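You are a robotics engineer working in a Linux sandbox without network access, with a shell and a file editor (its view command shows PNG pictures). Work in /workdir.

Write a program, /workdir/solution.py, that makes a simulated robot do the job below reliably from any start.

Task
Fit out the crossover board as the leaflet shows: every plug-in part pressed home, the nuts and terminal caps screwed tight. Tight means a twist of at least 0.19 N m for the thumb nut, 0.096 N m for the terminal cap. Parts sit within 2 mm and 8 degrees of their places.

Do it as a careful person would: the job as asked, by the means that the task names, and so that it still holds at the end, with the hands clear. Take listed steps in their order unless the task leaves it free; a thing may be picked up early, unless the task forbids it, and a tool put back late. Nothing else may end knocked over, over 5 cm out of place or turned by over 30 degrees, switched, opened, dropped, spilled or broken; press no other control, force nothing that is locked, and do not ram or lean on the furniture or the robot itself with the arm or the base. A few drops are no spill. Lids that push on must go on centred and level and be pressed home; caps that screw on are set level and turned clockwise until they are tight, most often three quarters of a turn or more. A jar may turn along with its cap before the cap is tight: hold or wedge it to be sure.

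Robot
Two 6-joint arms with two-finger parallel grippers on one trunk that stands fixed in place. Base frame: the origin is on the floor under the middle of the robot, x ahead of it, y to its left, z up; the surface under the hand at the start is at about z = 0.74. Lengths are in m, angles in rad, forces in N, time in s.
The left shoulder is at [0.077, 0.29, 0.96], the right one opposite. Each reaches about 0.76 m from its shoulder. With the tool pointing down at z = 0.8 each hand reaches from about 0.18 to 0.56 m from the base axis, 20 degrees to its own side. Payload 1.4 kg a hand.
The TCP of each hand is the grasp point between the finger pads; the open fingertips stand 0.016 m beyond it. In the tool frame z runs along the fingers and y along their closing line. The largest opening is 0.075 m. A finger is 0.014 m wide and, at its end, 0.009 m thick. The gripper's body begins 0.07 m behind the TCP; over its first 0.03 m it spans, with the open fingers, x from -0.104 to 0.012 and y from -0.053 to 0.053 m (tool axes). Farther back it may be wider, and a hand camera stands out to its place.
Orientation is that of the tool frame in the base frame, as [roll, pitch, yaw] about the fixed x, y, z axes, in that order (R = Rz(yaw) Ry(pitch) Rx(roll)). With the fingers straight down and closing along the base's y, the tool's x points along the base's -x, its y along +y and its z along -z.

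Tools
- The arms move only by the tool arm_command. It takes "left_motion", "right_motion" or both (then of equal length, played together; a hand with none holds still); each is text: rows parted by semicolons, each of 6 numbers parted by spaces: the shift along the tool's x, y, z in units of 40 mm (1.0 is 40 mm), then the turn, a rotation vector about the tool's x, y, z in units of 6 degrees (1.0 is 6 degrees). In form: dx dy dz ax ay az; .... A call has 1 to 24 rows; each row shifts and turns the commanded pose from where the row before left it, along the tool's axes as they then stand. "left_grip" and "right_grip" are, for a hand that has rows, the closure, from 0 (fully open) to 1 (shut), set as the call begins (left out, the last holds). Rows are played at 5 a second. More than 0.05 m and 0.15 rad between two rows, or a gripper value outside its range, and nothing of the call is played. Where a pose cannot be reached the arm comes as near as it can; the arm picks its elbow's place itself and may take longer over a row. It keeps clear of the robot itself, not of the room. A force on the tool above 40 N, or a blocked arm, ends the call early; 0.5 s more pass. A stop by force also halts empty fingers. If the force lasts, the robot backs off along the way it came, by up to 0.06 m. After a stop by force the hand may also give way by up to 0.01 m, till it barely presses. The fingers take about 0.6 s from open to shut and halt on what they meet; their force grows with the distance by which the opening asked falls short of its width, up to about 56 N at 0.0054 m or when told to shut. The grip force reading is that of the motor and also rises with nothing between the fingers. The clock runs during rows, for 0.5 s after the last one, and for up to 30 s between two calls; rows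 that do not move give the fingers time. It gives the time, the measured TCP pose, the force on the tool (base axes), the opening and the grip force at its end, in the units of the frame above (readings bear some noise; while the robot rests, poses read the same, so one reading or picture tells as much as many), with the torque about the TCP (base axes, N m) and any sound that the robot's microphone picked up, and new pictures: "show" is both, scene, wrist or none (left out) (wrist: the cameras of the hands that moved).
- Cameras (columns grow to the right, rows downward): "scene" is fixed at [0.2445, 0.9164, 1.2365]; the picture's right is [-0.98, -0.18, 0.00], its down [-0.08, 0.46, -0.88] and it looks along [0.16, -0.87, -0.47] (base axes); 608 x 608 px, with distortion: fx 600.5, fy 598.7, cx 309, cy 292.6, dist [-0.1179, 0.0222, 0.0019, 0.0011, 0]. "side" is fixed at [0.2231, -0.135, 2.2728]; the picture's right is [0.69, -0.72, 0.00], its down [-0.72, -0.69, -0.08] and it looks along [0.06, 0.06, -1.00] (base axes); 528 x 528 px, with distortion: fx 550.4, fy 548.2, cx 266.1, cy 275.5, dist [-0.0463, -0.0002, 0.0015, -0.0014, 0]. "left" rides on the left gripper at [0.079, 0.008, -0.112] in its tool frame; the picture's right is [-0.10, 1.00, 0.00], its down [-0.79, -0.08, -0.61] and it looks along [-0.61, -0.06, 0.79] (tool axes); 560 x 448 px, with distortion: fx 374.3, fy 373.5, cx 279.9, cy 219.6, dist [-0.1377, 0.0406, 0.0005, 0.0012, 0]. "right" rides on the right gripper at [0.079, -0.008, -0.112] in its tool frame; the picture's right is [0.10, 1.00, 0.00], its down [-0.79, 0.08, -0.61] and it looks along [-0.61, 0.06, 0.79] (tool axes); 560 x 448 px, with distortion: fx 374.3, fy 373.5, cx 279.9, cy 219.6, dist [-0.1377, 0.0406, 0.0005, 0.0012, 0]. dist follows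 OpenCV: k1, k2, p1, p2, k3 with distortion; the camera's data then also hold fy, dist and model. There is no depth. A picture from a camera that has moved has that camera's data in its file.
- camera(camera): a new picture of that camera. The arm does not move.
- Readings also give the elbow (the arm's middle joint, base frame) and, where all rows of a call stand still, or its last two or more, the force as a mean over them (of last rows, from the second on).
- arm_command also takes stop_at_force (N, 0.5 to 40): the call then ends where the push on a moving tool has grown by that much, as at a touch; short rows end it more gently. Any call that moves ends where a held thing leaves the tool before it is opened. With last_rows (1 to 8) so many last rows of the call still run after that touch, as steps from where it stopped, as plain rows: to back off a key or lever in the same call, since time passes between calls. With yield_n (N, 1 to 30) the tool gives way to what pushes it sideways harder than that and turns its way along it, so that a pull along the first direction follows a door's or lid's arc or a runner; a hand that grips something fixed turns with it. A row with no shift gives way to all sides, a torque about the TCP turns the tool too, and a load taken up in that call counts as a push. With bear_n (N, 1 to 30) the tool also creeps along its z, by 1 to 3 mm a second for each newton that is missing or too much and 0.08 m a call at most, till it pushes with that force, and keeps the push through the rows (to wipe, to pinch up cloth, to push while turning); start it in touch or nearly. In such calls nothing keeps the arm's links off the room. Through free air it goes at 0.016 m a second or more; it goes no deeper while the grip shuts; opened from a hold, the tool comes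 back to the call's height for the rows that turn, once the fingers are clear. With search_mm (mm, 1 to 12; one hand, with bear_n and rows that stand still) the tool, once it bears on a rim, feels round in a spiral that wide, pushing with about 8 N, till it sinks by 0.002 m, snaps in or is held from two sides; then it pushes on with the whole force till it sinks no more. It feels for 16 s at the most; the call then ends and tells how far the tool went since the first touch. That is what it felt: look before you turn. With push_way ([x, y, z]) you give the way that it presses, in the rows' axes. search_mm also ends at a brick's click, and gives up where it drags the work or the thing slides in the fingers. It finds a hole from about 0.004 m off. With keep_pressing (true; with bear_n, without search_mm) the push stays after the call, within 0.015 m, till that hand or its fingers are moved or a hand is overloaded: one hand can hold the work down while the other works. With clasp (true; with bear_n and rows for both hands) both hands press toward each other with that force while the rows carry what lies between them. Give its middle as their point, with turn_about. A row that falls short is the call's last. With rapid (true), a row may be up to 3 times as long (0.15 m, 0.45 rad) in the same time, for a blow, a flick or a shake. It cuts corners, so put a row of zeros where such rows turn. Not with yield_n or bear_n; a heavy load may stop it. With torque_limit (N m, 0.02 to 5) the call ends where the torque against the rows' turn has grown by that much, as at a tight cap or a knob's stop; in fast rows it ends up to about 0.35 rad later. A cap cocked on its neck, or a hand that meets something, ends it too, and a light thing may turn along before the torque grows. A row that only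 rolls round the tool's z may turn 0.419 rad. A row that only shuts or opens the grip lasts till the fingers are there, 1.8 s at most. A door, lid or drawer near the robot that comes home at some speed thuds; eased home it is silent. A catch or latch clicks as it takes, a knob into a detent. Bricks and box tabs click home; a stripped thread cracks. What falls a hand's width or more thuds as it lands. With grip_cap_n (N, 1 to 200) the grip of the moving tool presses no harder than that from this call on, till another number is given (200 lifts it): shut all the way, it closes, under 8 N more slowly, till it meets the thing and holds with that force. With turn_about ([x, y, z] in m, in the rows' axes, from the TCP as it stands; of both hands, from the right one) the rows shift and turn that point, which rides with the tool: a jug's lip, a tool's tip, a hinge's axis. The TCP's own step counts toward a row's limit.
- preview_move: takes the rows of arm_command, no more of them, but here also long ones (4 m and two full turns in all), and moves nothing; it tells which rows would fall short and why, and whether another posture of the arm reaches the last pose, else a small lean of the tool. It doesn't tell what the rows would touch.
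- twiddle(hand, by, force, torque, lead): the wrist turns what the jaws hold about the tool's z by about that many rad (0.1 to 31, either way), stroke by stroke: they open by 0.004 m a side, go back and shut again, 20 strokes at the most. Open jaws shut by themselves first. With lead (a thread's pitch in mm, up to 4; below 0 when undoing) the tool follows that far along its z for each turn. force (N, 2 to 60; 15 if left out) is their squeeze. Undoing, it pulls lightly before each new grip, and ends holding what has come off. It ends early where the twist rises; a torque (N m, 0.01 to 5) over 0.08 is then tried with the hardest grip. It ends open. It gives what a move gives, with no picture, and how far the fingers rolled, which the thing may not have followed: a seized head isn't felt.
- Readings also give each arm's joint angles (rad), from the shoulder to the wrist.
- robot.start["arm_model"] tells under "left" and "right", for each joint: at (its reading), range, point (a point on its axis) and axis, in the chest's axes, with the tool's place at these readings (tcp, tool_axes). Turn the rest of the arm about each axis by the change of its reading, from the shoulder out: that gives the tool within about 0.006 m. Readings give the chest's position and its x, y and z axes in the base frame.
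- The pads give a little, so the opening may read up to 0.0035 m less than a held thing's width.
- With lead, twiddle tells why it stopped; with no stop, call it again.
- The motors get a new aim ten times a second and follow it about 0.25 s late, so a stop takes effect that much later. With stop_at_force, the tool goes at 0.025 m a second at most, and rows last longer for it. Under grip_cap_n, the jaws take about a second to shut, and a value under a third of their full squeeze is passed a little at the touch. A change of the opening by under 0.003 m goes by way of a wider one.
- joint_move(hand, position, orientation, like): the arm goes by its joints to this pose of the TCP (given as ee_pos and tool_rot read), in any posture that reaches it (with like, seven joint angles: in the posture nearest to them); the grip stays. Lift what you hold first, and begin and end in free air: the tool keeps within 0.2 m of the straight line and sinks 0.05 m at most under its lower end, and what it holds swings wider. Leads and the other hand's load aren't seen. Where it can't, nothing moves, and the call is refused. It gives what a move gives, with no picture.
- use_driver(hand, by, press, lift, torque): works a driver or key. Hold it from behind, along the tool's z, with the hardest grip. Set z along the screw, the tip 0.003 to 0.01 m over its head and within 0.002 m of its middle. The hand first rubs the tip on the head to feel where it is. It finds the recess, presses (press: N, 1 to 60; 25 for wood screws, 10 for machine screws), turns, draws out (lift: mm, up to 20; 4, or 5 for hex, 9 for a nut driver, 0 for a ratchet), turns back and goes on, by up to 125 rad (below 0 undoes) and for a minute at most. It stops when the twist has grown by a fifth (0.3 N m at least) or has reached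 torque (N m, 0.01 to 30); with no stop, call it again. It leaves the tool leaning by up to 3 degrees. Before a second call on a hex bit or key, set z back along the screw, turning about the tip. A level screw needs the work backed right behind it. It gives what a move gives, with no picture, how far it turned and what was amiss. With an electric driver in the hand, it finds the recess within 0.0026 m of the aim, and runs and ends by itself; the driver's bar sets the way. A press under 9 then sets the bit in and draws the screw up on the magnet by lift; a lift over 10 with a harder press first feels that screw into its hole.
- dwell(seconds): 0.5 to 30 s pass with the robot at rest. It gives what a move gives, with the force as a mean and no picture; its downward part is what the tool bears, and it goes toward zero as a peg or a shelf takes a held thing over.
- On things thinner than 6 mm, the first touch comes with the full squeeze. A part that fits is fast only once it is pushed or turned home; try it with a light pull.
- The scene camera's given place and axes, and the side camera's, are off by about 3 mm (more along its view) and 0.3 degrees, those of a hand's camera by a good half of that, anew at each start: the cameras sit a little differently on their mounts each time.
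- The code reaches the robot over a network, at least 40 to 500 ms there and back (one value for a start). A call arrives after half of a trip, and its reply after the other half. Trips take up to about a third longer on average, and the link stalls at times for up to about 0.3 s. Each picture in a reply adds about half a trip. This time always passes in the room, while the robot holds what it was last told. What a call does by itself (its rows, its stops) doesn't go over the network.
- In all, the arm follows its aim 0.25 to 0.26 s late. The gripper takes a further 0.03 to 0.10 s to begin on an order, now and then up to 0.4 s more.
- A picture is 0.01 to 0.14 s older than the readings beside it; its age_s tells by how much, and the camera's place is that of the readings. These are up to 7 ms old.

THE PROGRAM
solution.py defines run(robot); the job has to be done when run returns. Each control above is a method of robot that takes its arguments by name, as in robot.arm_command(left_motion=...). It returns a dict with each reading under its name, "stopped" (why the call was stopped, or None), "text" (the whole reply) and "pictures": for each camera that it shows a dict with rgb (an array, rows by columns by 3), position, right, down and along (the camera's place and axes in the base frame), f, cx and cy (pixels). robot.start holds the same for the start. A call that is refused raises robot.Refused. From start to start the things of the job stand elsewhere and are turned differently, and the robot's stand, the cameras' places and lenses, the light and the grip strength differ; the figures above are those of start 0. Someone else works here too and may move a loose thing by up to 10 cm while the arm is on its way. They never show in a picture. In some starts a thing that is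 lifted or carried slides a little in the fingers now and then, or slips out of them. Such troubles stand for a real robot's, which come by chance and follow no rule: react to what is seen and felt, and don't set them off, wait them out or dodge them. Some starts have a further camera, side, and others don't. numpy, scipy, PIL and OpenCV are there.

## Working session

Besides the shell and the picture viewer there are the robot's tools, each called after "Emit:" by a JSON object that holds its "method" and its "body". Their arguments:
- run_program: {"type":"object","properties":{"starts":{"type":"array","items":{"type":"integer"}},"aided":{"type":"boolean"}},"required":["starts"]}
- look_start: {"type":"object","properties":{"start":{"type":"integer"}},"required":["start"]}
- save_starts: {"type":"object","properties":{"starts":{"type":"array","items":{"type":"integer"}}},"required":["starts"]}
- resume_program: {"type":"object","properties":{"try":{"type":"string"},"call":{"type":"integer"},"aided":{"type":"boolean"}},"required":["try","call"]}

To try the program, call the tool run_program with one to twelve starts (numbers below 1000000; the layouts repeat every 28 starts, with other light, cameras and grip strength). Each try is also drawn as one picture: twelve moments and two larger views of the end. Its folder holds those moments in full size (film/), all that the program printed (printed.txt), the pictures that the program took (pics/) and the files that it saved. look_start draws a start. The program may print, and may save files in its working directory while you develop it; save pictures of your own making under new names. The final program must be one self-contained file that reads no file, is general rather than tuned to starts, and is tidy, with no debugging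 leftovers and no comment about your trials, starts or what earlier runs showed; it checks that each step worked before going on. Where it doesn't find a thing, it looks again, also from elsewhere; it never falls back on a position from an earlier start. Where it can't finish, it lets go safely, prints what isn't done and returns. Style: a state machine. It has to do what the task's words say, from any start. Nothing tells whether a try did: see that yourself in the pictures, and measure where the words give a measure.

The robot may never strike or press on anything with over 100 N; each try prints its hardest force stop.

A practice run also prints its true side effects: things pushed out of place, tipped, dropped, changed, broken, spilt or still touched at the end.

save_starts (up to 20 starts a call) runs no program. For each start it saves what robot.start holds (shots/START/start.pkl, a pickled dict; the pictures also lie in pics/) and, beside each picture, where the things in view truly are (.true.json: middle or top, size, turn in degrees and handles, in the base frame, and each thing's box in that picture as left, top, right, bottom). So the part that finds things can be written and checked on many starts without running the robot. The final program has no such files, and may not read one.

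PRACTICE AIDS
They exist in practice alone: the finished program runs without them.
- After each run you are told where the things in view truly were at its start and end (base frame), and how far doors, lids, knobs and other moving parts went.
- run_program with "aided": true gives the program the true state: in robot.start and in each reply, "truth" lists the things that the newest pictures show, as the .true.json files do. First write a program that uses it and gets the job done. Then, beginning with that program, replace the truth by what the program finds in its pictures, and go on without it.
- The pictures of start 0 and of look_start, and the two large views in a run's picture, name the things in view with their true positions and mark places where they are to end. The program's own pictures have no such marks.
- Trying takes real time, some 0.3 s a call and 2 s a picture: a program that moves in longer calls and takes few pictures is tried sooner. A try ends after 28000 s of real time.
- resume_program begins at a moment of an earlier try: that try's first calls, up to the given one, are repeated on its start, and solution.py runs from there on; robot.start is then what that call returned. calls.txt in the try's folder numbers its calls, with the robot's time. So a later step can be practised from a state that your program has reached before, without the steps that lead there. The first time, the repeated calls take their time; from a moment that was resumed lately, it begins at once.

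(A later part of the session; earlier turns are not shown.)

```bash
cd /workdir; sed -n 1110,1690p solution.py
```

```text
        seen = weight > 0
        if seen.any():
            total[seen] += weight[seen, None] * paint(view, grid[seen])
            weights += weight
    return total, weights


def colour_spots(kind, total, weights, grid, count):
    """The middles of the patches that have the part's colour and about its size, and how clear they are."""
    radius = kind.half[1:].mean() if kind.pitch else kind.half[0]
    amount, weight = (cv2.GaussianBlur(image, (0, 0), 0.5 * radius / (grid[1, 0, 0] - grid[0, 0, 0]))
                      for image in (own_colour(kind, total), weights))
    share, spots = amount / (weight + 0.15) * (weights > 0.05), []
    while share.max() > 0.25 and len(spots) < count:
        spots.append((grid.reshape(-1, 3)[np.argmax(share)], share.max()))
        share[norm(grid - spots[-1][0]) < 1.8 * radius] = 0
    return spots


def likeness(kind, pose, views, solids=()):
    """How much more of the part's colour there is on its body than around it."""
    corners = part_outline(kind, np.zeros(3))[0][:, 2]
    inside, outside = [], []
    for view in views:
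        uv = view.project(apply(pose, corners))
        if np.any(uv < -900):
            continue
        hull, middle = cv2.convexHull(uv.astype(np.float32))[:, 0], uv.mean(0)
        rim = (hull + np.linspace(0, 0.75, 4)[:, None, None] * (np.roll(hull, 1, 0) - hull)).reshape(-1, 2) - middle
        rings = ([0.3 * rim, 0.55 * rim, 0.8 * rim], [rim + 4 * view.scale(pose[:3, 3]) * unit(rim)])
        for shares, ring in zip((inside, outside), rings):
            points = view.eye + view.rays(middle + np.vstack(ring)) * (norm(view.eye - pose[:3, 3]) - 5)
            points = points[view.in_sight(points, solids)]
            shares += list(own_colour(kind, paint(view, points)))
    return np.sum(inside) / (len(inside) + 10) - 0.7 * np.sum(outside) / (len(outside) + 10)


# --------------------------------------------------------------- free space

TABLE_TOP = block((TABLE_FRONT - 5, 900), (-1500, 1500), (TABLE - 40, TABLE))
BEAM = block((-200, 170), (-445, 445), (790, 860))
BACK_OF_BENCH = block((365, 700), (-900, 900), (TABLE, 110))
LINK_BALLS = [(0, 0.5, 42), (0, 1, 48), (1, 0.25, 40), (1, 0.5, 36), (1, 0.75, 36), (1, 1, 44), (2, 1, 40)]


def place_balls(pose, balls):
    centres = apply(pose, balls[..., :3])
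    return np.concatenate([centres, np.broadcast_to(balls[..., 3:], centres.shape[:-1] + (1,))], -1)


def link_balls(joints):
    """An arm up to its wrist as balls, from the arm's base."""
    points = arm_points(joints)
    centres = [points[..., k, :] * (1 - share) + points[..., k + 1, :] * share for k, share, _ in LINK_BALLS]
    outward = -(turn(2, joints[..., 0]) @ turn(1, joints[..., 1:4].sum(-1)))[..., :3, 0]
    centres += [points[..., 3, :] + 72 * outward, 0.7 * points[..., 2, :] + 0.3 * points[..., 3, :] + 55 * outward]
    radii = np.array([ball[2] for ball in LINK_BALLS] + [44, 36])
    centres = np.stack(centres, -2)
    return np.concatenate([centres, np.broadcast_to(radii[:, None], centres.shape[:-1] + (1,))], -1)


def part_balls(kind):
    """Points on the corners, edges and pins of a part."""
    points = body_edges(kind)[0][:, -1]
    if kind.pitch:
        points = np.vstack([points, [[0, y, -kind.half[2] - PIN_LENGTH] for y in (kind.pitch / 2, -kind.pitch / 2)]])
    return np.c_[points, np.ones(len(points))]


def gaps(balls, solids, reach=30.0):
    """The smallest distance of each set of balls from the solids, as far as reach."""
    flat = balls.reshape(-1, 4)
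    best = np.full(len(flat), reach)
    low, high = (flat[:, :3] - flat[:, 3:] - reach).T.copy(), (flat[:, :3] + flat[:, 3:] + reach).T.copy()
    lowest, highest = low.min(1, initial=np.inf), high.max(1, initial=-np.inf)
    for solid in solids:
        bottom, top = solid.centre - solid.extent, solid.centre + solid.extent
        if np.all(lowest < top) and np.all(highest > bottom):
            near = np.flatnonzero((low[2] < top[2]) & (low[1] < top[1]) & (high[1] > bottom[1])
                                  & (low[0] < top[0]) & (high[0] > bottom[0]))
            best[near] = np.minimum(best[near], solid.distance(flat[near, :3]) - flat[near, 3])
    return best.reshape(balls.shape[:-1]).min(-1, initial=reach)


def ball_gaps(a, b):
    return (norm(a[..., :, None, :3] - b[..., None, :, :3]) - a[..., :, None, 3] - b[..., None, :, 3]).min((-1, -2))


def hand_gaps(balls, pose, opening):
    """The smallest distance of each set of balls from a hand."""
    return (hand_distance(apply(inv(pose), balls[..., :3]), opening) - balls[..., 3]).min(-1)


def hands_gap(poses, opening, other_opening):
    """How far a hand keeps from the other one, for each pose of that in its own frame."""
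    return np.minimum(hand_gaps(place_balls(poses, hand_balls(other_opening)), np.eye(4), opening),
                      hand_gaps(place_balls(inv(poses), hand_balls(opening)), np.eye(4), other_opening))


def interpolate(waypoints, step=0.07):
    """Joint angles in small steps along straight lines between the waypoints."""
    path = [waypoints[0][None]]
    for a, b in zip(waypoints, waypoints[1:]):
        path.append(np.linspace(a, b, int(np.max(np.abs(b - a) * [1.5, 1.5, 1.2, 0.8, 0.6, 0.4]) / step) + 2)[1:])
    return np.vstack(path)


def between(a, b, count):
    """Poses on the straight way from a to b, without a."""
    return a @ twist(np.linspace(0, 1, count + 1)[1:, None] * untwist(inv(a) @ b))


# ----------------------------------------------------------------- the arms

STICTION = np.array([3.0, 7.0, 5.0, 4.0, 4.5, 4.5]) * 1e-3
STIFFNESS = np.array([80, 80, 80, 10, 10, 10.0])
ROW_UNITS = np.repeat([40, 6 * DEG], 3)
ROW_SHIFT, ROW_TURN = 42.0, 0.135


class Trouble(Exception):
    """A step did not work out."""


class Arm:
    """One arm: its readings, the aim that its motors hold, and what it carries.

    Adrift means that the controller has changed the aim by itself, so that it is only roughly known; the record of it
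    also wanders a little with each move since the arm was last anchored."""

    def __init__(self, side, calibration, reply):
        self.side, self.calibration = side, calibration
        self.joints = self.aim = inverse(inv(ARM_BASE[side]) @ read_pose(reply, side))
        self.heading = self.sense = np.zeros(6)
        self.trim = np.eye(4)
        self.load = self.clear_opening = None
        self.adrift, self.moves = False, 0
        self.read(reply)

    def read(self, reply):
        joints = inverse(inv(ARM_BASE[self.side]) @ read_pose(reply, self.side))
        self.sense = np.clip(self.sense + self.heading * np.abs(joints - self.joints) / 0.003, -1, 1)
        self.joints, self.readings = joints, list(reply[self.side + '_joint angles'])
        self.opening = 1000 * reply[self.side + '_grip_width']
        self.force = np.array(reply.get(self.side + '_mean force', reply[self.side + '_wrist_force']), float)

    def aim_through(self, aims):
        """The rows of arm_command that take the motors through these aims."""
        aims = np.vstack([self.aim, aims])
        for step in np.diff(aims, axis=0):
            self.heading = np.where(np.abs(step) > 0.0005, np.sign(step), self.heading)
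        self.aim, self.moves = aims[-1], self.moves + 1
        poses = forward(aims)
        rows = untwist(inv(poses[:-1]) @ poses[1:]) / ROW_UNITS
        return ';'.join(' '.join(f'{value:.6f}' for value in row) for row in rows)

    @property
    def pose(self):
        return self.calibration.tool(self.side, self.joints, self.sense) @ self.trim

    @property
    def has_lost_load(self):
        return bool(self.load) and self.opening < 4

    @property
    def mount(self):
        return self.calibration.arms[self.side]['mount']

    @property
    def hand(self):
        return Hand(self.pose, self.opening)

    def solve(self, pose):
        return self.calibration.joints(self.side, pose @ inv(self.trim))

    def tool(self, joints):
        return self.calibration.tool(self.side, joints)

    @property
    def foot(self):
        return self.calibration.arms[self.side]['foot']

    def posture(self, joints):
        """The angles that the joints truly have at these readings."""
        return inverse(inv(self.foot) @ self.tool(joints))

    def leeway(self, joints):
        """How far the joints keep from the ends of their ranges, both as read and truly."""
        return np.minimum(joint_room(joints), joint_room(self.posture(joints)) + 0.02)

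    def links(self, joints):
        return place_balls(self.foot, link_balls(self.posture(joints)))

    def balls(self, joints, opening=None):
        """The whole arm, with what it carries, as balls."""
        hand = hand_balls(self.opening if opening is None else opening)
        if self.load:
            hand = np.vstack([hand, place_balls(self.load.in_hand, part_balls(self.load.kind))])
        return np.concatenate([self.links(joints), place_balls(self.tool(joints), hand)], -2)

    @staticmethod
    def spares_itself(joints):
        """Whether the hand keeps clear of its own arm, and the wrist of the arm's base."""
        links = link_balls(joints)
        return ((ball_gaps(place_balls(forward(joints), BODY_BALLS[[0, 2, -1]]), links[:, :6]) > 5)
                & (links[:, 6, 0] * np.cos(joints[:, 0]) + links[:, 6, 1] * np.sin(joints[:, 0]) > 90))

    def can_take(self, joints, room=0.05):
        """Whether the joints are in range, with the hand clear of its own arm."""
        fine = joint_room(joints) > room
        fine[fine] = self.leeway(joints[fine]) > room
        fine[fine] = self.spares_itself(joints[fine])
        return fine

    def strain(self, joints, point, force, torque=(0, 0, 0)):
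        """How far beyond the joints the motors have to aim for a force (N) at a point of the tool, and a torque (N m)."""
        poses = self.tool(joints[..., None, :] + 1e-4 * np.vstack([np.zeros(6), np.eye(6)])) @ shift(point)
        moves = untwist(inv(poses[..., :1, :, :]) @ poses[..., 1:, :, :]) / 1e-4
        axes = np.swapaxes(poses[..., 0, :3, :3], -1, -2)
        wrench = np.concatenate([axes @ np.multiply(force, 1e-3)[..., None], axes @ np.asarray(torque, float)[..., None]], -2)
        return (moves @ wrench)[..., 0] / STIFFNESS

    def sag(self, joints):
        """How far beyond the joints the motors have to aim to bear what the hand holds."""
        if not (self.load and self.load.kind.weight):
            return 0 * joints
        return self.strain(joints, self.load.in_hand[:3, 3], self.load.kind.weight * EZ)

    @property
    def slack(self):
        """By how much friction, or a touch, keeps the joints from the aim."""
        return self.aim - self.joints - self.sag(self.joints)

    @property
    def overreach(self):
        """The part of the slack that friction cannot account for."""
        return self.slack - np.clip(self.slack, -2 * STICTION, 2 * STICTION)

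    @property
    def is_at_aim(self):
        return np.abs(self.overreach).max() < 0.012

    def aims(self, path):
        """Aims that draw the joints along the path in spite of their friction and their load."""
        slack, aims = self.slack - self.overreach, []
        for joints, step in zip(path, np.diff(np.vstack([self.joints, path]), axis=0)):
            slack = np.clip(slack + 1.5 * step, np.minimum(slack, -STICTION), np.maximum(slack, STICTION))
            aims.append(joints + slack)
        return np.array(aims) + self.sag(path)


def pace(paths, speed=1.0):
    """Dense joint paths of any lengths as rows of one length that start and end gently."""
    fine = np.linspace(0, 1, 400)

    def at(path, shares):
        return np.stack([np.interp(shares, np.linspace(0, 1, len(path)), column) for column in path.T], -1)

    effort = 1e-6
    for path in paths.values():
        joints = at(path, fine)
        poses = forward(joints)
        steps = untwist(inv(poses[:-1]) @ poses[1:])
        turns = np.maximum(norm(steps[:, 3:]), np.abs(np.diff(joints, axis=0)).max(1))
        effort = np.maximum(effort, np.maximum(norm(steps[:, :3]) / ROW_SHIFT, turns / ROW_TURN))
    spent = np.concatenate([[0], np.cumsum(effort)])
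    count = int(spent[-1] / speed * 1.1 + 1.7)
    weights = np.minimum(1, 0.5 * np.minimum(np.arange(count) + 1.2, count - np.arange(count)))
    shares = np.interp(np.cumsum(weights) / weights.sum() * spent[-1], spent, fine)
    return {key: at(path, shares) for key, path in paths.items()}


class Rig:
    """Both arms, moved and read in the board frame."""

    def __init__(self, robot):
        self.robot = robot
        self.calibration = Calibration()
        self.sounds = []
        self.arms = [Arm(side, self.calibration, robot.start) for side in SIDES]

    def other(self, arm):
        return self.arms[1 - self.arms.index(arm)]

    def call(self, tool, **arguments):
        reply = getattr(self.robot, tool)(**arguments)
        for arm in self.arms:
            arm.read(reply)
        self.sounds += re.findall(r'\w+', ' '.join(re.findall('heard:(.*)', reply['text'])))
        return reply

    def play(self, aims, grips=None, hold=0, show='none', expected=(), **options):
        """Send the motors through the aims; grips are openings in mm. Only the expected reasons may stop them short."""
        aims = {arm: np.vstack([rows] + [rows[-1:]] * hold) for arm, rows in aims.items()}
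        count = len(next(iter(aims.values())))
        for first in range(0, count, 24):
            arguments = {arm.side + '_grip': float(np.clip(1 - opening / OPEN, 0, 1)) for arm, opening in (grips or {}).items()}
            before = {arm: arm.aim for arm in aims}
            for arm, rows in aims.items():
                arguments[arm.side + '_motion'] = arm.aim_through(rows[first:first + 24])
            try:
                reply = self.call('arm_command', show=show if first + 24 >= count else 'none', **arguments, **options)
            except self.robot.Refused as refusal:
                for arm in aims:
                    arm.aim = before[arm]
                raise Trouble(f'a move was refused: {refusal}')
            for arm in aims:
                arm.adrift |= f'{arm.side} hand out of reach' in reply['text']
            if reply['stopped']:
                arrived = 'blocked' in reply['stopped'] and first + 24 >= count and all(arm.is_at_aim for arm in aims)
                for arm in aims:
                    arm.aim, arm.moves = arm.joints.copy(), np.inf
                if not (arrived or any(reason in reply['stopped'] for reason in expected)):
                    raise Trouble('a move was ' + reply['stopped'])
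                break
        if any(arm.has_lost_load for arm in self.arms):
            raise Trouble('the part has slipped out of the fingers')
        return reply

    def anchor(self, arm):
        """Give an arm in free air a known aim again, if it needs that."""
        if arm.adrift or arm.moves > 8:
            aim = arm.joints + arm.sag(arm.joints)
            pose = ARM_BASE[arm.side] @ forward(aim)
            try:
                self.call('joint_move', hand=arm.side, position=(pose[:3, 3] / 1000).tolist(), like=arm.readings,
                          orientation=Rotation.from_matrix(pose[:3, :3]).as_euler('xyz').tolist())
                arm.aim, arm.adrift, arm.moves = aim, False, 0
            except self.robot.Refused:
                arm.aim = arm.aim - arm.overreach * arm.adrift

    def follow(self, paths, speed=1.0, **options):
        """Move the arms together along joint paths."""
        rows = pace({arm: np.vstack([arm.joints + arm.overreach, arm.joints, path]) for arm, path in paths.items()}, speed)
        return self.play({arm: arm.aims(path) for arm, path in rows.items()}, **options)

    def press(self, arm, point, force, torque=(0, 0, 0), rows=3, **options):
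        """Stay put, and build up a force at a point of the tool, and a torque."""
        goal = arm.joints + arm.strain(arm.joints, point, force, torque)
        return self.play({arm: np.linspace(arm.aim, goal, rows + 1)[1:]}, hold=2, expected=['blocked', 'its limit'], **options)

    def line(self, arm, pose):
        path = arm.solve(between(arm.pose, pose, 8))
        if arm.leeway(path).min() < -0.02:
            raise Trouble('a pose is out of reach')
        return path

    def slide(self, arm, pose, speed=0.3, **options):
        """Move the tool on a straight line."""
        return self.follow({arm: self.line(arm, pose)}, speed, **options)

    def settle(self, arm, pose):
        """Nudge the fingertips, by a few mm at a time, to where the tool pose puts them; returns the miss that is left."""
        for allowed in (1, 1, 1.5, 3, np.inf):
            miss = apply(pose, FINGER_TIP * EZ) - apply(arm.pose, FINGER_TIP * EZ)
            if norm(miss) < allowed:
                return miss
            step = arm.solve(shift(0.8 * miss / max(norm(miss) / 4, 1)) @ arm.pose) - arm.solve(arm.pose)
            against = np.clip(arm.slack, -STICTION, STICTION) * (arm.slack * step < 0)
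            self.play({arm: (arm.aim + step - against)[None]}, hold=1)

    def grip(self, arm, opening, **options):
        return self.play({arm: arm.aim[None]}, {arm: opening}, **options)

    def view(self, arm, picture):
        view = View(picture, arm.pose @ arm.mount)
        view.free = hand_mask(view, arm.mount, arm.opening + 2 * bool(arm.load))
        view.balance(view.free == 0)
        view.cover(np.vstack([arm.links(arm.joints)[:6], self.other(arm).balls(self.other(arm).joints)]))
        view.hands = [each.hand for each in self.arms]
        return view

    def learn(self, arm, view, solids):
        """Look for the board in a fresh view; where it shows, improve the calibration and the view's pose."""
        calibration, side = self.calibration, arm.side
        if view.sees(view.project(PRINT_LINES[:, 2])).sum() < 14:
            return False
        found = track_board(view, solids, np.clip(2 * calibration.doubt(side, arm.joints), 1.5, 8))
        if found is None:
            found = track_board(view, solids, 8)
            if found is None or found[2] < max(35, 0.85 * found[3]):
                return False
        pose, information = found[:2]
        calibration.add(side, arm.joints, arm.sense, pose, information)
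        calibration.fit(1)
        expected = calibration.camera(side, arm.joints, arm.sense) @ PIVOT
        gain = np.linalg.solve(information + np.linalg.inv(3 * calibration.MISFIT), information)
        view.pose = expected @ twist(gain @ untwist(inv(expected) @ pose @ PIVOT)) @ inv(PIVOT)
        arm.trim = inv(calibration.tool(side, arm.joints, arm.sense)) @ view.pose @ inv(arm.mount)
        view.hands = [each.hand for each in self.arms]
        return True


# ------------------------------------------------------- moving about the bench

PARKED = {side: inverse(inv(ARM_BASE[side]) @ downward([310, 445 * sign, 1000], 0.3 * sign, 0.25))
          for side, sign in zip(SIDES, (1, -1))}
TRAVEL_GAP = 14.0
BENT = 0.8  # An elbow that is straighter than this follows its aim badly.


class NoWay(Trouble):
    """The arms cannot get to where they are wanted."""


class Part:
    """A part, with its pose on the bench or in a hand.

    The score tells how well pictures bear the pose out. Rough means that only its whereabouts are known, sure that
    its kind is, oriented that its top is, and steady that its seat in the fingers is."""

    def __init__(self, kind, pose, score=0.0, rough=False):
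        self.kind, self.pose, self.score, self.rough = kind, pose, score, rough
        self.sure = self.oriented = self.steady = False
        self.in_hand = self.place = None
        self.failures = self.moves = 0

    @property
    def upright(self):
        return self.pose[2, 2] > 0.9

    @property
    def on_board(self):
        return bool(np.all(np.abs(self.pose[:2, 3]) < BOARD[1].half[:2]))

    @property
    def solids(self):
        kind = self.kind
        if self.rough:
            return [Solid(shift(self.pose[:3, 3]), [norm(kind.half[1:]) + 3] * 2 + [kind.half.max() + 5], True)]
        body = Solid(self.pose, kind.half, kind.round)
        if not kind.pitch or self.place:
            return [body]
        pins = self.pose @ shift([0, 0, -kind.half[2] - PIN_LENGTH / 2])
        return [body, Solid(pins, [1, kind.pitch / 2 + 1, PIN_LENGTH / 2])]


class Mover(Rig):
    """The rig, with what it knows of the things around it."""

    def __init__(self, robot):
        super().__init__(robot)
        self.parts = []
        self.backdrop = [BACK_OF_BENCH]
        self.random = np.random.default_rng(0)

    def things(self, skip=None):
        """What stands on the board and the table."""
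        return FITTINGS + [solid for part in self.parts if part is not skip and part.in_hand is None for solid in part.solids]

    def obstacles(self, skip=None):
        beam = Solid(self.calibration.arms['base'] @ BEAM.pose, BEAM.half)
        return [TABLE_TOP, beam] + self.backdrop + BOARD + RAILS + self.things(skip)

    def room(self, arm, joints, opening=None, skip=None):
        """How far the arm keeps from the obstacles at each set of joint angles."""
        return gaps(arm.balls(joints, opening)[..., 1:, :], self.obstacles(skip))

    def room_between(self, joints, openings):
        """How far the arms keep from each other, at their joint angles and openings."""
        a, b = (arm.balls(joints[arm], openings[arm]) for arm in self.arms)
        links = len(LINK_BALLS) + 2
        return np.min([hand_gaps(balls, arm.tool(joints[arm]), openings[arm]) for arm, balls in zip(self.arms, (b, a))]
                      + [ball_gaps(a[..., :links, :], b[..., :links, :]) - 10], 0)

    def backed(self, arm, joints, back):
        return np.clip(self.calibration.joints(arm.side, arm.tool(joints) @ shift([0, 0, -back])), JOINT_LOW, JOINT_HIGH)

    def raised(self, arm, joints, height):
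        lifted = self.calibration.joints(arm.side, shift([0, 0, height]) @ arm.tool(joints))
        return lifted if arm.leeway(lifted) > 0.02 else np.clip(joints + np.array([0, -1.5, 1, 0, 0, 0]) * height / 400,
                                                                JOINT_LOW + 0.03, JOINT_HIGH - 0.03)

    def routes(self, arm, start, goal, opening):
        """Joint paths from the start to the goal that keep clear of the obstacles, the plainest first."""
        leave, arrive = self.backed(arm, start, 60), self.backed(arm, goal, 60)
        detours = [[], [arrive], [leave], [leave, arrive]]
        for height in (50, 110):
            up, over = self.raised(arm, start, height), self.raised(arm, goal, height)
            detours += [[self.raised(arm, (start + goal) / 2, height)], [up], [over], [up, over]]
        detours += [[leave, PARKED[arm.side], arrive], [up, PARKED[arm.side], over]]
        detours += [[up, (up + over) / 2 + self.random.normal(0, 0.4, 6), over] for _ in range(25)]
        for detour in detours:
            path = interpolate([start] + detour + [goal])
            if all(arm.leeway(joints) > -0.03 for joints in detour) and arm.spares_itself(path[2:-2]).all():
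                if keeps_clear(self.room(arm, path, opening), TRAVEL_GAP):
                    yield path

    def clear_paths(self, stands, goals, openings):
        """Paths on which the arms that have goals get there from their stands at the same time, if there are any."""
        choices = [self.routes(arm, stands[arm], goals[arm], openings[arm]) if arm in goals
                   else repeat(np.array([stands[arm]] * 2)) for arm in self.arms]
        for pair in islice(zip(*choices), 14 if len(goals) == 1 else 2):
            paths = dict(zip(self.arms, pair))
            rows = {arm: np.vstack([stands[arm], path]) for arm, path in pace(paths, 0.6).items()}
            if keeps_clear(self.room_between(rows, openings), 20):
                return {arm: paths[arm] for arm in goals}

    def schedules(self, goals):
        """Ways to reach the goals in stages: at once, in turn, and with one arm or both parked first."""
        yield [goals]
        for parked in range(3):
            for order in (self.arms, self.arms[::-1]):
                stages = [{arm: PARKED[arm.side]} for arm in order[::-1][:parked]]
                stages += [{arm: goals[arm]} for arm in order if arm in goals]
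                if len(stages) > 1:
                    yield stages

    def travel(self, goals, grips=None, **options):
        """Take one arm or both to joint angles, and their fingers to the openings in grips."""
        grips = grips or {}
        openings = {arm: max(arm.opening, grips.get(arm, 0)) for arm in self.arms}
        for stages in self.schedules(goals):
            stands, plan = {arm: arm.joints for arm in self.arms}, []
            for stage in stages:
                plan.append(self.clear_paths(stands, stage, openings))
                stands |= stage
                if not plan[-1] or (stage is not stages[-1] and self.room_between(stands, openings) < 20):
                    break
            else:
                for paths in plan[:-1]:
                    self.run_paths(paths, grips)
                return self.run_paths(plan[-1], grips, **options)
        raise NoWay('there is no clear way')

    def run_paths(self, paths, grips, **options):
        for arm in paths:
            self.anchor(arm)
            arm.trim = np.eye(4)
        reply = self.follow(paths, grips={arm: grips[arm] for arm in grips if arm in paths}, hold=1, **options)
        miss = max(norm((forward(arm.joints) - forward(path[-1]))[:3, 3]) for arm, path in paths.items())
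        if miss > 20:
            for arm in paths:
                if arm.adrift:
                    self.anchor(arm)
            self.follow({arm: path[np.argmin(norm(path - arm.joints))::-1] for arm, path in paths.items()}, 0.6)
        for arm in paths:
            arm.moves += np.inf if miss > 10 else 0
        if miss > 20:
            raise Trouble('an arm has been held up on its way')
        return reply

    def picture(self, camera, reply=None):
        """The camera's picture in the reply, or else a new one."""
        return (reply or {}).get('pictures', {}).get(camera) or self.robot.camera(camera=camera)['pictures'][camera]

    def look(self, arm, reply=None):
        view = self.view(arm, self.picture(arm.side, reply))
        carried = [Solid(each.pose @ each.load.in_hand, each.load.kind.half + 2, each.load.kind.round)
                   for each in self.arms if each.load]
        self.learn(arm, view, self.things() + carried + [self.other(arm).hand] * self.are_close())
        return view

    def are_close(self):
        return bool(norm(self.arms[0].pose[:3, 3] - self.arms[1].pose[:3, 3]) < 330)

    def viewpoints(self, arm, target, distances=(180, 240), elevations=(55, 88), apart_from=(), aims=(2, 19), count=1):
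        """Joint angles at which the hand's camera has the target ahead of its fingers, the nearest first."""
        draw = lambda low, high: self.random.uniform(low, high, 3000)
        bearing = turn(2, draw(-np.pi, np.pi)) @ turn(1, (90 + draw(*elevations)) * DEG)
        cameras = (shift(target) @ bearing @ shift(-draw(*distances)[:, None] * EZ) @ turn(2, draw(-np.pi, np.pi))
                   @ turn(0, -draw(*aims) * DEG))
        joints = self.calibration.joints(arm.side, cameras @ inv(arm.mount))
        cost = norm((joints - arm.joints) * [2, 2, 1.5, 1, 1, 0.7]) + 0.004 * norm(cameras[:, :3, 3] - target)
        cost += 2 * np.maximum(0.6 + (cameras @ inv(arm.mount))[:, 2, 2], 0) + 8 * np.maximum(BENT - joints[:, 2], 0)
        for view in apart_from:
            cost += 6 * np.maximum(0.55 - norm(unit(view.eye - target) + bearing[:, :3, 2]), 0)
        order = np.flatnonzero(arm.can_take(joints, 0.06 if self.calibration.sightings[arm.side] else 0.3))
        order, found = order[np.argsort(cost[order])], []
        for batch in (order[:8], order[8:80]):
            if len(batch) and len(found) < count:
                found += list(joints[batch[self.room(arm, joints[batch], None if arm.load else OPEN) > 20]])
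        return found[:count]

    def look_from(self, arm, joints):
        return self.look(arm, self.go_alone(arm, joints, None if arm.load else OPEN))

    def go_alone(self, arm, joints, opening=None):
        """Take an arm to joint angles and a picture from there, with the other arm out of the way."""
        idle = self.other(arm)
        goals = {arm: joints} | ({idle: PARKED[idle.side]} if np.abs(idle.joints - PARKED[idle.side]).max() > 0.1 else {})
```

```bash
cd /workdir; sed -n 1690,2080p solution.py
```

```text
        goals = {arm: joints} | ({idle: PARKED[idle.side]} if np.abs(idle.joints - PARKED[idle.side]).max() > 0.1 else {})
        return self.travel(goals, {arm: opening} if opening else {}, show='wrist' if len(goals) == 1 else 'none')


def keeps_clear(room, gap):
    """Whether a path keeps the gap, or near its ends at least no less than the ends themselves."""
    steps = np.arange(len(room))
    return bool(np.all(room >= np.minimum(gap, np.minimum(room[0] + steps, room[-1] + steps[::-1]) - 1.5)))


# ------------------------------------------------------------------- grasps
# A grasp is the tool's pose in the part's frame.

APPROACH = 42.0
MARGINS = (7.0, 4.5, 3.0)
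PASSING_COST, RELAY_COST = 4.0, 5.5
PICK_TILTS = np.array([-48, -40, -30, -20, -11, -5, 0, 5, 11, 20, 30, 40, 48])


class Grasps:
    """A set of grasps of one kind of part, each with the width held and a cost."""

    def __init__(self, kind, poses, cost=None):
        self.kind, self.poses = kind, poses
        x, y, z = np.abs(poses[:, :3, 1]).T
        across = kind.size[0] * np.hypot(x, y) if kind.round else kind.size[0] * x + kind.size[1] * y
        self.width = across + z * (kind.size[2] + PIN_LENGTH * bool(kind.pitch))
        self.cost = np.zeros(len(poses)) if cost is None else cost

    def __len__(self):
        return len(self.poses)

    def __getitem__(self, which):
        return Grasps(self.kind, self.poses[which], self.cost[which])

    def plus(self, cost):
        """The grasps that stay possible when a further cost is added, the cheapest first."""
        total = self.cost + cost
        return Grasps(self.kind, self.poses, total)[np.argsort(total)[:np.isfinite(total).sum()]]

    def firmness(self):
        """The area (mm2) of the part's flank that lies well inside the pads."""
        half = self.kind.half
        low, high = self.kind.flank
        up, across = np.linspace(low + 0.5, high - 0.5, 12), np.linspace(-0.9, 0.9, 1 if self.kind.round else 8)
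        breadth = np.full(len(self), 5.0) if self.kind.round else half[:2].sum() - self.width / 2
        sideways = np.cross(self.poses[:, :3, 1], EZ) * (breadth * (not self.kind.round))[:, None]
        points = (up[:, None, None] * EZ + across[:, None] * sideways[:, None, None]).reshape(len(self), -1, 3)
        x, _, z = np.moveaxis(apply(inv(self.poses), points), -1, 0)
        depth = np.min([7 - np.abs(x), FINGER_TIP - z, z + 8], 0)
        return np.clip(depth / 3, 0, 1).mean(1) * 2 * (high - low) * breadth

    def tip_heights(self):
        """How far the fingers stay above the part's bottom."""
        return apply(self.poses, FINGER_POINTS)[..., 2].min(1) + self.kind.half[2]

    def varied(self, count):
        """The cheapest few for each direction of the tool and each height of the fingertips on a plug-in part."""
        heights = np.round((self.poses[:, 2, 3] + FINGER_TIP * self.poses[:, 2, 2]) / 3) * bool(self.kind.pitch)
        return self.first_of(np.c_[np.round(self.poses[:, :3, 1:3].reshape(-1, 6), 2), heights], count)

    def first_of(self, keys, count=1):
        """The cheapest few for each row of keys, the cheapest first."""
        group = np.unique(keys + 0.0, axis=0, return_inverse=True)[1].ravel()
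        order = np.lexsort((self.cost, group))
        return self[order[np.arange(len(order)) - np.searchsorted(group[order], group[order]) < count]].plus(0)


def grasp_family(kind, closings, approach, tilts, offsets, depth_step):
    """Grasps that close along the given axes and come from near the given direction, all in the part's frame."""
    reach = norm(kind.half)
    places = shift([[x, 0, z] for x in offsets for z in np.arange(-reach - 12, reach - 8, depth_step)])
    turns = np.array([frame(np.cross(closing, approach), approach - closing * (closing @ approach), np.zeros(3))
                      for closing in closings])
    grasps = Grasps(kind, ((turns[:, None] @ turn(1, np.array(tilts) * DEG))[:, :, None] @ places).reshape(-1, 4, 4))
    firmness = grasps.firmness()
    return grasps.plus(np.where(firmness > 24, (150 if kind is CAN else 60) / (firmness + 1), np.inf))


def closing_axes(kind, count):
    angles = np.arange(count if kind.round else 4) * 2 * np.pi / (count if kind.round else 4)
    return np.stack([np.cos(angles), np.sin(angles), 0 * angles], -1)


def from_above(grasps):
    """Those grasps that leave the foot of an upright part free, and bear on its middle."""
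    heights, middle = grasps.tip_heights(), apply(grasps.poses, np.array([[0, 0, 8.0]]))[:, 0, :2]
    return grasps.plus(np.where(heights > 2.4, ramp(heights, 4.5, 2) + 0.01 * norm(middle) ** 2, np.inf))


@lru_cache(None)
def head_grasps(kind):
    """Grasps with which a part may be fitted; for a part without pins, all close along its y."""
    closings, offsets = (closing_axes(kind, 36), (-4, 0, 4)) if kind.pitch else ([EY], (0,))
    return from_above(grasp_family(kind, closings, -EZ, (-35, -25, -12, 0, 12, 25, 35), offsets, 1.0)).varied(1)


@lru_cache(None)
def passing_grasps(kind):
    """Grasps from the sides and from below, for a hand that holds a part only until the other takes it back."""
    families = [grasp_family(kind, closing_axes(kind, 8), -EZ, tilts, offsets, 1.5)
                for tilts, offsets in (((90, 270), np.array([1.5, 4.5]) - kind.half[2]), ((180,), (0,)))]
    poses, cost = (np.concatenate([getattr(family, name) for family in families]) for name in ('poses', 'cost'))
    return Grasps(kind, poses, cost).plus(0.02 * np.sum(poses[:, :3, 2] * poses[:, :3, 3], -1) + 0.5).varied(1)


def square_grasps(part):
    """Grasps from above that close squarely on the flanks of a loose part."""
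    kind, down = part.kind, -part.pose[2, :3]
    if kind.round and abs(down[2]) < 0.8:
        closings = np.outer([1, -1], unit(np.cross(down, EZ)))
    else:
        closings = [axis for axis in closing_axes(kind, 24) if abs(axis @ down) < 0.75]
    grasps = grasp_family(kind, closings, down, PICK_TILTS, range(-12, 13, 3) if len(closings) < 5 else (0,), 1.0)
    return from_above(grasps) if part.upright and not kind.pitch else grasps


def makeshift_grasps(part, lean=0.0):
    """Grasps from above that close in any direction, lean off the level; good enough to move a part to a better place."""
    kind = part.kind
    turns = downward(part.pose[:3, 3], np.arange(0, 360, 10)[:, None] * DEG, PICK_TILTS * DEG).reshape(-1, 4, 4)
    turns = inv(part.pose) @ turns @ turn(0, lean)
    turns = turns @ shift(np.outer(turns[:, 2, 1], [0, -PIN_LENGTH / 2 * bool(kind.pitch), 0]))
    poses = (turns[:, None] @ shift([[x, 0, z] for x in (-6, -3, 0, 3, 6) for z in np.arange(-22, -5, 1.5)])).reshape(-1, 4, 4)
    line = np.linspace(-0.8, 0.8, 4)
    x, y, z = np.moveaxis(apply(inv(poses), np.stack(np.meshgrid(line, line, line), -1).reshape(-1, 3) * kind.half), -1, 0)
    between = np.clip(np.minimum(8.5 - np.abs(x), FINGER_TIP - z) / 3, 0, 1)
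    halves = [(between * (side * (y - y.mean(1, keepdims=True)) > 0)).mean(1) for side in (1, -1)]
    held = 2 * np.prod(kind.size) ** (2 / 3) * np.minimum(*halves)
    along = np.abs(poses[:, :3, 1])
    square = np.maximum(np.hypot(along[:, 0], along[:, 1]), along[:, 2]) if kind.round else along.max(1)
    grasps = Grasps(kind, poses)
    held *= (grasps.firmness() > 40) | (along[:, 2] > 0.7) | (not kind.round)
    return grasps.plus(np.where(held > 50, 200 / (held + 1) + 7 * (1 - square) + 0.7 * along[:, 2], np.inf))


def open_balls(openings):
    """The hand as balls, for each of the openings."""
    return hand_balls(0) + np.multiply.outer(np.minimum(openings, OPEN), hand_balls(1) - hand_balls(0))


def hands_apart(kind, grasp, others):
    """How far two hands keep from each other when the part goes from the grasp to each of the others."""
    width = Grasps(kind, grasp[None]).width[0]
    relative = inv(grasp) @ others.poses
    room = np.full(len(others), -1.0)
    for taken in np.unique(others.width.round()):
        which = np.flatnonzero(others.width.round() == taken)
        gap = np.full(len(which), np.inf)
        for giver, taker, back in ((width, taken + 2 * MARGINS[1], 0), (width + 2 * MARGINS[2], taken, 0),
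                                   (width, taken + 2 * MARGINS[1], 15), (width + 2 * MARGINS[2], taken, -15)):
            live = gap > 1
            poses = shift([0, 0, -min(back, 0)]) @ relative[which[live]] @ shift([0, 0, -max(back, 0)])
            gap[live] = np.minimum(gap[live], hands_gap(poses, giver, taker))
        room[which] = gap
    return room


def takers(kind, grasp, choices):
    """Those of the choices with which the other hand can take a part over from the grasp."""
    choices = choices[choices.poses[:, :3, 2] @ grasp[:3, 2] < 0.45]
    room = hands_apart(kind, grasp, choices)
    choices = choices.plus(np.where(room > 1.5, 4 / np.maximum(room, 1) + 2 * ramp(room, 3, 1.5), np.inf))
    return choices.first_of(np.round(choices.poses[:, :3, 1:3].reshape(-1, 6), 2))


class Planner(Mover):
    """Chooses how to take a part, and how to pass it between the hands until one can fit it."""

    def posture_cost(self, arm, tools, lift):
        """What speaks against each tool pose; infinite if it is out of reach, also when lifted or drawn back."""
        joints = self.calibration.joints(arm.side, np.stack([tools, shift([0, 0, lift]) @ tools, tools @ shift([0, 0, -APPROACH])]))
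        leeway, elbow = arm.leeway(joints).min(0), np.minimum(joints, arm.posture(joints))[..., 2].min(0)
        fine = (leeway > 0.04) & (tools[:, 2, 2] < -0.6)
        fine[fine] = arm.can_take(joints[0, fine], 0.04)
        cost = 0.08 / np.maximum(leeway, 0.01) + 10 * ramp(elbow, 0.9, 0.4) ** 2
        return np.where(fine, cost + 5 * (1 + tools[:, 2, 2]), np.inf)

    def room_cost(self, arm, tools, openings, skip=None, backs=(0, 8, 20, APPROACH)):
        """What speaks against the room that the hand has on its way in; only the fingertips may go down to the table."""
        obstacles, room = self.obstacles(skip), np.full(len(tools), 8.0)
        balls = open_balls(openings)
        padded = balls + np.clip(0.08 * (6 - balls[..., 2:3]), 0, 6) * [0, 0, 0, 1]
        for back in backs:
            live = np.flatnonzero(room > 1)
            poses = tools[live] @ shift([0, 0, -back])
            there = place_balls(poses, padded[live])
            room[live] = np.min([room[live], gaps(there, obstacles[2:], 8.0), 5 * gaps(there, obstacles[:1], 2.0),
                                 self.beam_room(arm, poses, balls[live])], 0)
        live = np.flatnonzero(room > 1)
        room[live] *= gaps(arm.links(self.calibration.joints(arm.side, tools[live]))[:, 1:], obstacles) > 8
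        return np.where(room > 1, 1.5 / np.maximum(room, 1), np.inf)

    def beam_room(self, arm, tools, balls):
        """How far the hand keeps from the robot's own beam, both truly and by the readings that its controller goes by."""
        true, room = inv(self.calibration.arms['base']) @ tools, np.full(len(tools), np.inf)
        near = true[:, 0, 3] < 320
        read = ARM_BASE[arm.side] @ forward(self.calibration.joints(arm.side, tools[near]))
        room[near] = np.minimum(*[gaps(place_balls(poses, balls[near]), [BEAM], 8.0) for poses in (true[near], read)])
        return room

    def stand_cost(self, arm, tools, openings, lift, skip=None):
        cost = self.posture_cost(arm, tools, lift)
        live = np.isfinite(cost)
        cost[live] += self.room_cost(arm, tools[live], np.broadcast_to(openings, cost.shape)[live], skip)
        return cost

    def can_press(self, arm, tools, openings):
        """Whether the motors can aim as far beyond each tool pose as it takes to press a part home."""
        joints = self.calibration.joints(arm.side, shift([0, 0, PIN_LENGTH / 2]) @ tools)
        aims = joints + arm.strain(joints, FINGER_TIP * EZ, [0, 0, -20])
        return (joint_room(aims) > 0) & (self.beam_room(arm, arm.tool(aims), open_balls(openings)) > 0)

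    def margins(self, arm, part, grasps):
        """How much wider than the part the fingers had best be on each side (zero if there is no room), and the cost of that."""
        margin, cost = np.zeros(len(grasps)), np.full(len(grasps), np.inf)
        for each in MARGINS:
            todo, fresh = cost > 3 / each + 0.2, cost.copy()
            fresh[todo] = self.room_cost(arm, part.pose @ grasps.poses[todo], grasps.width[todo] + 2 * each, part) + 3 / each
            margin, cost = np.where(fresh < cost, each, margin), np.minimum(fresh, cost)
        return margin, cost

    def pick_grasps(self, arm, part, grasps):
        """Those of the grasps with which the arm can take a loose part up."""
        tips = apply(part.pose @ grasps.poses, np.array([[-7, 0, FINGER_TIP], [7, 0, FINGER_TIP]]))
        grasps = grasps[tips[..., 2].min(1) > TABLE + 0.5]
        grasps = grasps.plus(self.posture_cost(arm, part.pose @ grasps.poses, 30))
        grasps = grasps[np.isfinite(self.room_cost(arm, part.pose @ grasps.poses, grasps.width + 2 * MARGINS[2], part, (0,)))]
        grasps = grasps.varied(3)[:600]
        eyes = (part.pose @ grasps.poses @ shift([0, 0, -APPROACH]) @ arm.mount)[:, :3, 3]
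        blind = np.any([solid.hides(part.pose[:3, 3], eyes) for solid in self.things(part)], 0)
        return grasps.plus(self.margins(arm, part, grasps)[1] + 1.5 * blind + self.random.uniform(0, 1.5 * part.failures, len(grasps)))

    def fitting(self, arm, place, grasps):
        """For each grasp: the cost of fitting a part with it, the part's pose for that, and how far it can be screwed."""
        kind = place.kind
        turns = np.arange(0, 360, 180 if kind.pitch else 7.5) * DEG
        poses = place.pose @ turn(2, turns)
        tools = (poses @ grasps.poses[:, None]).reshape(-1, 4, 4)
        openings = np.repeat(grasps.width, len(turns)) + 2 * MARGINS[0 if kind.torque else 2]
        cost = self.stand_cost(arm, tools, openings, place.lift + 15)
        if kind.pitch:
            live = np.flatnonzero(np.isfinite(cost))
            cost[live[~self.can_press(arm, tools[live], openings[live])]] = np.inf
        cost = cost.reshape(len(grasps), len(turns))
        spans = np.zeros(cost.shape)
        if kind.torque:
            worst = np.maximum.accumulate([np.roll(cost, steps, 1) for steps in range(28)])
            strokes = worst[6:] + 10 / turns[6:28, None, None]
            cost, spans = strokes.min(0), turns[6 + strokes.argmin(0)]
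        best = np.arange(len(grasps)), cost.argmin(1)
        return cost[best], poses[best[1]], spans[best]

    def fitting_grasps(self, arm, place):
        grasps = head_grasps(place.kind)
        grasps = grasps.plus(self.fitting(arm, place, grasps)[0])[:700]
        if place.kind.pitch:
            return grasps
        poses = turn(2, np.arange(0, 360, 30) * DEG) @ grasps.poses[:, None]
        return Grasps(place.kind, poses.reshape(-1, 4, 4), np.repeat(grasps.cost, 12))

    def direct_grasps(self, arm, place, grasps):
        """Those of the grasps with which the arm can go on to fit the part itself."""
        grasps = grasps[grasps.poses[:, 2, 2] < -0.6]
        if not place.kind.pitch:
            grasps = grasps.first_of(np.round(grasps.poses[:, 2], 1))
        grasps = grasps[:80]
        return grasps.plus(self.fitting(arm, place, grasps)[0])

    def meetings(self, giver, grasp, taken, back=APPROACH):
        """Joint angles at which the giver offers a part in mid-air, and at which the other hand waits, back mm short of
        its pose taken; that may be a stack of poses to choose from."""
        taker = self.other(giver)
        middle = self.calibration.arms['base'][1, 3]
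        spots = self.random.uniform([-70, middle - 130, 75], [70, middle + 130, 230], (6000, 3))
        parts = twist(np.c_[spots, Rotation.random(6000, self.random).as_rotvec()])
        tools = np.stack([parts @ grasp, parts @ taken])
        tools = tools[:, np.all(tools[..., 2, 2] < 0.35, 0)]
        cost, stands = 0.002 * tools[0, :, 2, 3], []
        for arm, poses in zip((giver, taker), tools):
            joints = self.calibration.joints(arm.side, np.stack([poses, poses @ shift([0, 0, -back])]))
            room = arm.leeway(joints).min(0)
            cost += np.where(room > 0.08, 0.08 / np.maximum(room, 0.08) + 0.15 * norm(joints[0] - arm.joints), np.inf)
            stands.append(joints)
        order = np.argsort(cost)[:min(np.isfinite(cost).sum(), 48)]
        for best in np.split(order, [6, 18]):
            (give, leave), (take, wait) = stands[0][:, best], stands[1][:, best]
            fine = giver.can_take(give) & taker.can_take(take) & (ball_gaps(giver.links(give), taker.links(take)) > 20)
            for arm, joints in ((giver, give), (giver, leave), (taker, take), (taker, wait)):
                fine &= self.room(arm, joints) > 20
            fine &= hand_gaps(giver.links(give), taker.tool(take), 40) > 15
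            fine &= hand_gaps(taker.links(take), giver.tool(give), 40) > 15
            yield from zip(give[fine], wait[fine])

    def plan_way(self, place, starts, most=3):
        """The cheapest chain of (arm, grasp) from one of the arms' start grasps to a grasp that fits the part, with
        most handovers at most, and its cost."""
        kind, queue = place.kind, []
        finals = {arm: self.fitting_grasps(arm, place) for arm in self.arms} if most else {}
        least = {arm: grasps.cost.min(initial=np.inf) for arm, grasps in finals.items()}

        def add(cost, way, arm, grasps, done):
            ahead = 0 if done else 2.5 + min(PASSING_COST + least[self.other(arm)], 2 * PASSING_COST + 2.5 + least[arm])
            for grasp, more in zip(grasps.poses, grasps.cost):
                if np.isfinite(ahead):
                    heapq.heappush(queue, (cost + more + ahead, self.random.random(), cost + more, way + [(arm, grasp)], done))

        for arm, grasps in starts.items():
            add(0, [], arm, self.direct_grasps(arm, place, grasps)[:1], True)
            if most:
                add(0, [], arm, grasps.varied(1)[:60], False)
        for _ in range(150):
            if not queue:
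                break
            *_, cost, way, done = heapq.heappop(queue)
            arm, grasp = way[-1]
            if done and all(next(self.meetings(a, g, h), None) for (a, g), (_, h) in zip(way, way[1:])):
                return way, cost
            if not done:
                taker = self.other(arm)
                add(cost + PASSING_COST, way, taker, takers(kind, grasp, finals[taker])[:3], True)
                if len(way) < most:
                    add(cost + PASSING_COST, way, taker, takers(kind, grasp, passing_grasps(kind))[:4], False)
        return None, np.inf

    def best_way(self, part, place):
        """The chain of (arm, grasp) that takes a loose part to its place, and its cost; none if it had better be moved first."""
        starts = {arm: self.pick_grasps(arm, part, square_grasps(part)) for arm in self.arms}
        if part.kind.pitch or not part.upright:
            return self.plan_way(place, starts)
        way, cost = self.plan_way(place, starts, 0)
        pick, fit = (min(grasps.cost.min(initial=np.inf) for grasps in sets)
                     for sets in (starts.values(), (self.fitting_grasps(arm, place) for arm in self.arms)))
        return (way, cost) if cost < pick + fit + RELAY_COST * (1 + part.moves) else (None, np.inf)

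    def best_shift(self, part):
        """An arm and a grasp with which a loose part can at least be moved, or None."""
        families = [square_grasps] + [partial(makeshift_grasps, lean=lean * DEG) for lean in (0, 12, -12, 20, -20)]
        options = []
        for family in families:
            for arm in self.arms:
                grasps = self.pick_grasps(arm, part, family(part))
                options += [(cost, arm, grasp) for cost, grasp in zip(grasps.cost[:1], grasps.poses)]
            if options and min(cost for cost, *_ in options) < 4.8:
                break
        return min(options, key=lambda option: option[0])[1:] if options else None

    def free_places(self, arm, part, goal):
        """Poses in which the arm can let its part go on the open table, those with room and near the goal first."""
        kind, grasp = part.kind, inv(part.in_hand)
        spots = np.stack(np.meshgrid(np.arange(TABLE_FRONT + 20, 230, 12), np.arange(-500, 540, 12), TABLE + 8), -1).reshape(-1, 3)
        radius = kind.half[0] if kind.round and not kind.pitch else norm(kind.half[1:]) + 4
        room = gaps(np.c_[spots, np.full(len(spots), radius)][:, None], self.obstacles()[2:], 35)
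        room = np.minimum(room, 3 * (spots[:, 0] - TABLE_FRONT - radius) + 10)
        stretch = np.maximum(norm((spots - arm.foot[:3, 3])[:, :2]) - 480, 0)
        cost = np.where(room > 5, 30 / np.maximum(room, 5) + 0.015 * norm((spots - goal)[:, :2]) + 0.03 * stretch, np.inf)
        sides = [(np.eye(4), 6 * bool(kind.pitch)), (turn(0, np.pi), 5)]
        sides += [(turn(1, np.pi / 2) @ turn(2, roll), 4 * (not kind.pitch) + 3 * (abs(np.sin(roll)) > 0.5 and not kind.round))
                  for roll in np.arange(0, 360, 15 if kind.round else 90) * DEG]
        fingers, options = place_balls(grasp, hand_balls(arm.opening + 2 * MARGINS[2]))[:2 * len(FINGER_POINTS), :3], []
        for side, extra in sides:
            bottom, tips = (apply(side, points)[:, 2].min() for points in (part_balls(kind)[:, :3], fingers))
            drop = max(bottom - tips + 1.5, 0)
            if (side @ grasp)[2, 2] < -0.6 and drop < 15:
                options += [(shift([0, 0, drop - bottom - 8]) @ turn(2, yaw) @ side, extra + drop / 2)
                            for yaw in np.arange(0, 360, 15) * DEG]
        for _ in range(80 * bool(options)):
            spot = spots[np.argmin(cost)]
            if not np.isfinite(cost.min()):
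                return
            cost[norm(spots - spot) < 20] = np.inf
            poses = shift(spot) @ np.array([pose for pose, _ in options])
            against = self.stand_cost(arm, shift([0, 0, 2]) @ poses @ grasp, arm.opening + 2 * MARGINS[2], 30)
            against += [extra for _, extra in options]
            if against.min() < np.inf:
                cost[norm(spots - spot) < 35] = np.inf
                yield poses[np.argmin(against)]


# ------------------------------------------------------------------- looking

BENCH = np.array([[TABLE_FRONT + 4, -560], [335, 595]])
LOOKALIKES = {CEMENT: LOAD, NUT: BOX, RED_CAP: FILM, SMALL_COIL: POWER}
LOOKALIKES |= {twin: kind for kind, twin in LOOKALIKES.items()}
PLAINEST_FIRST = [[kind for kind in KINDS if kind.colour in HUES], [LARGE_COIL, MEDIUM_COIL], [BLACK_CAP, CEMENT], [LOAD]]


class Looker(Planner):
    """Finds the board, the leaflet and the parts, and measures them."""

    def __init__(self, robot):
```

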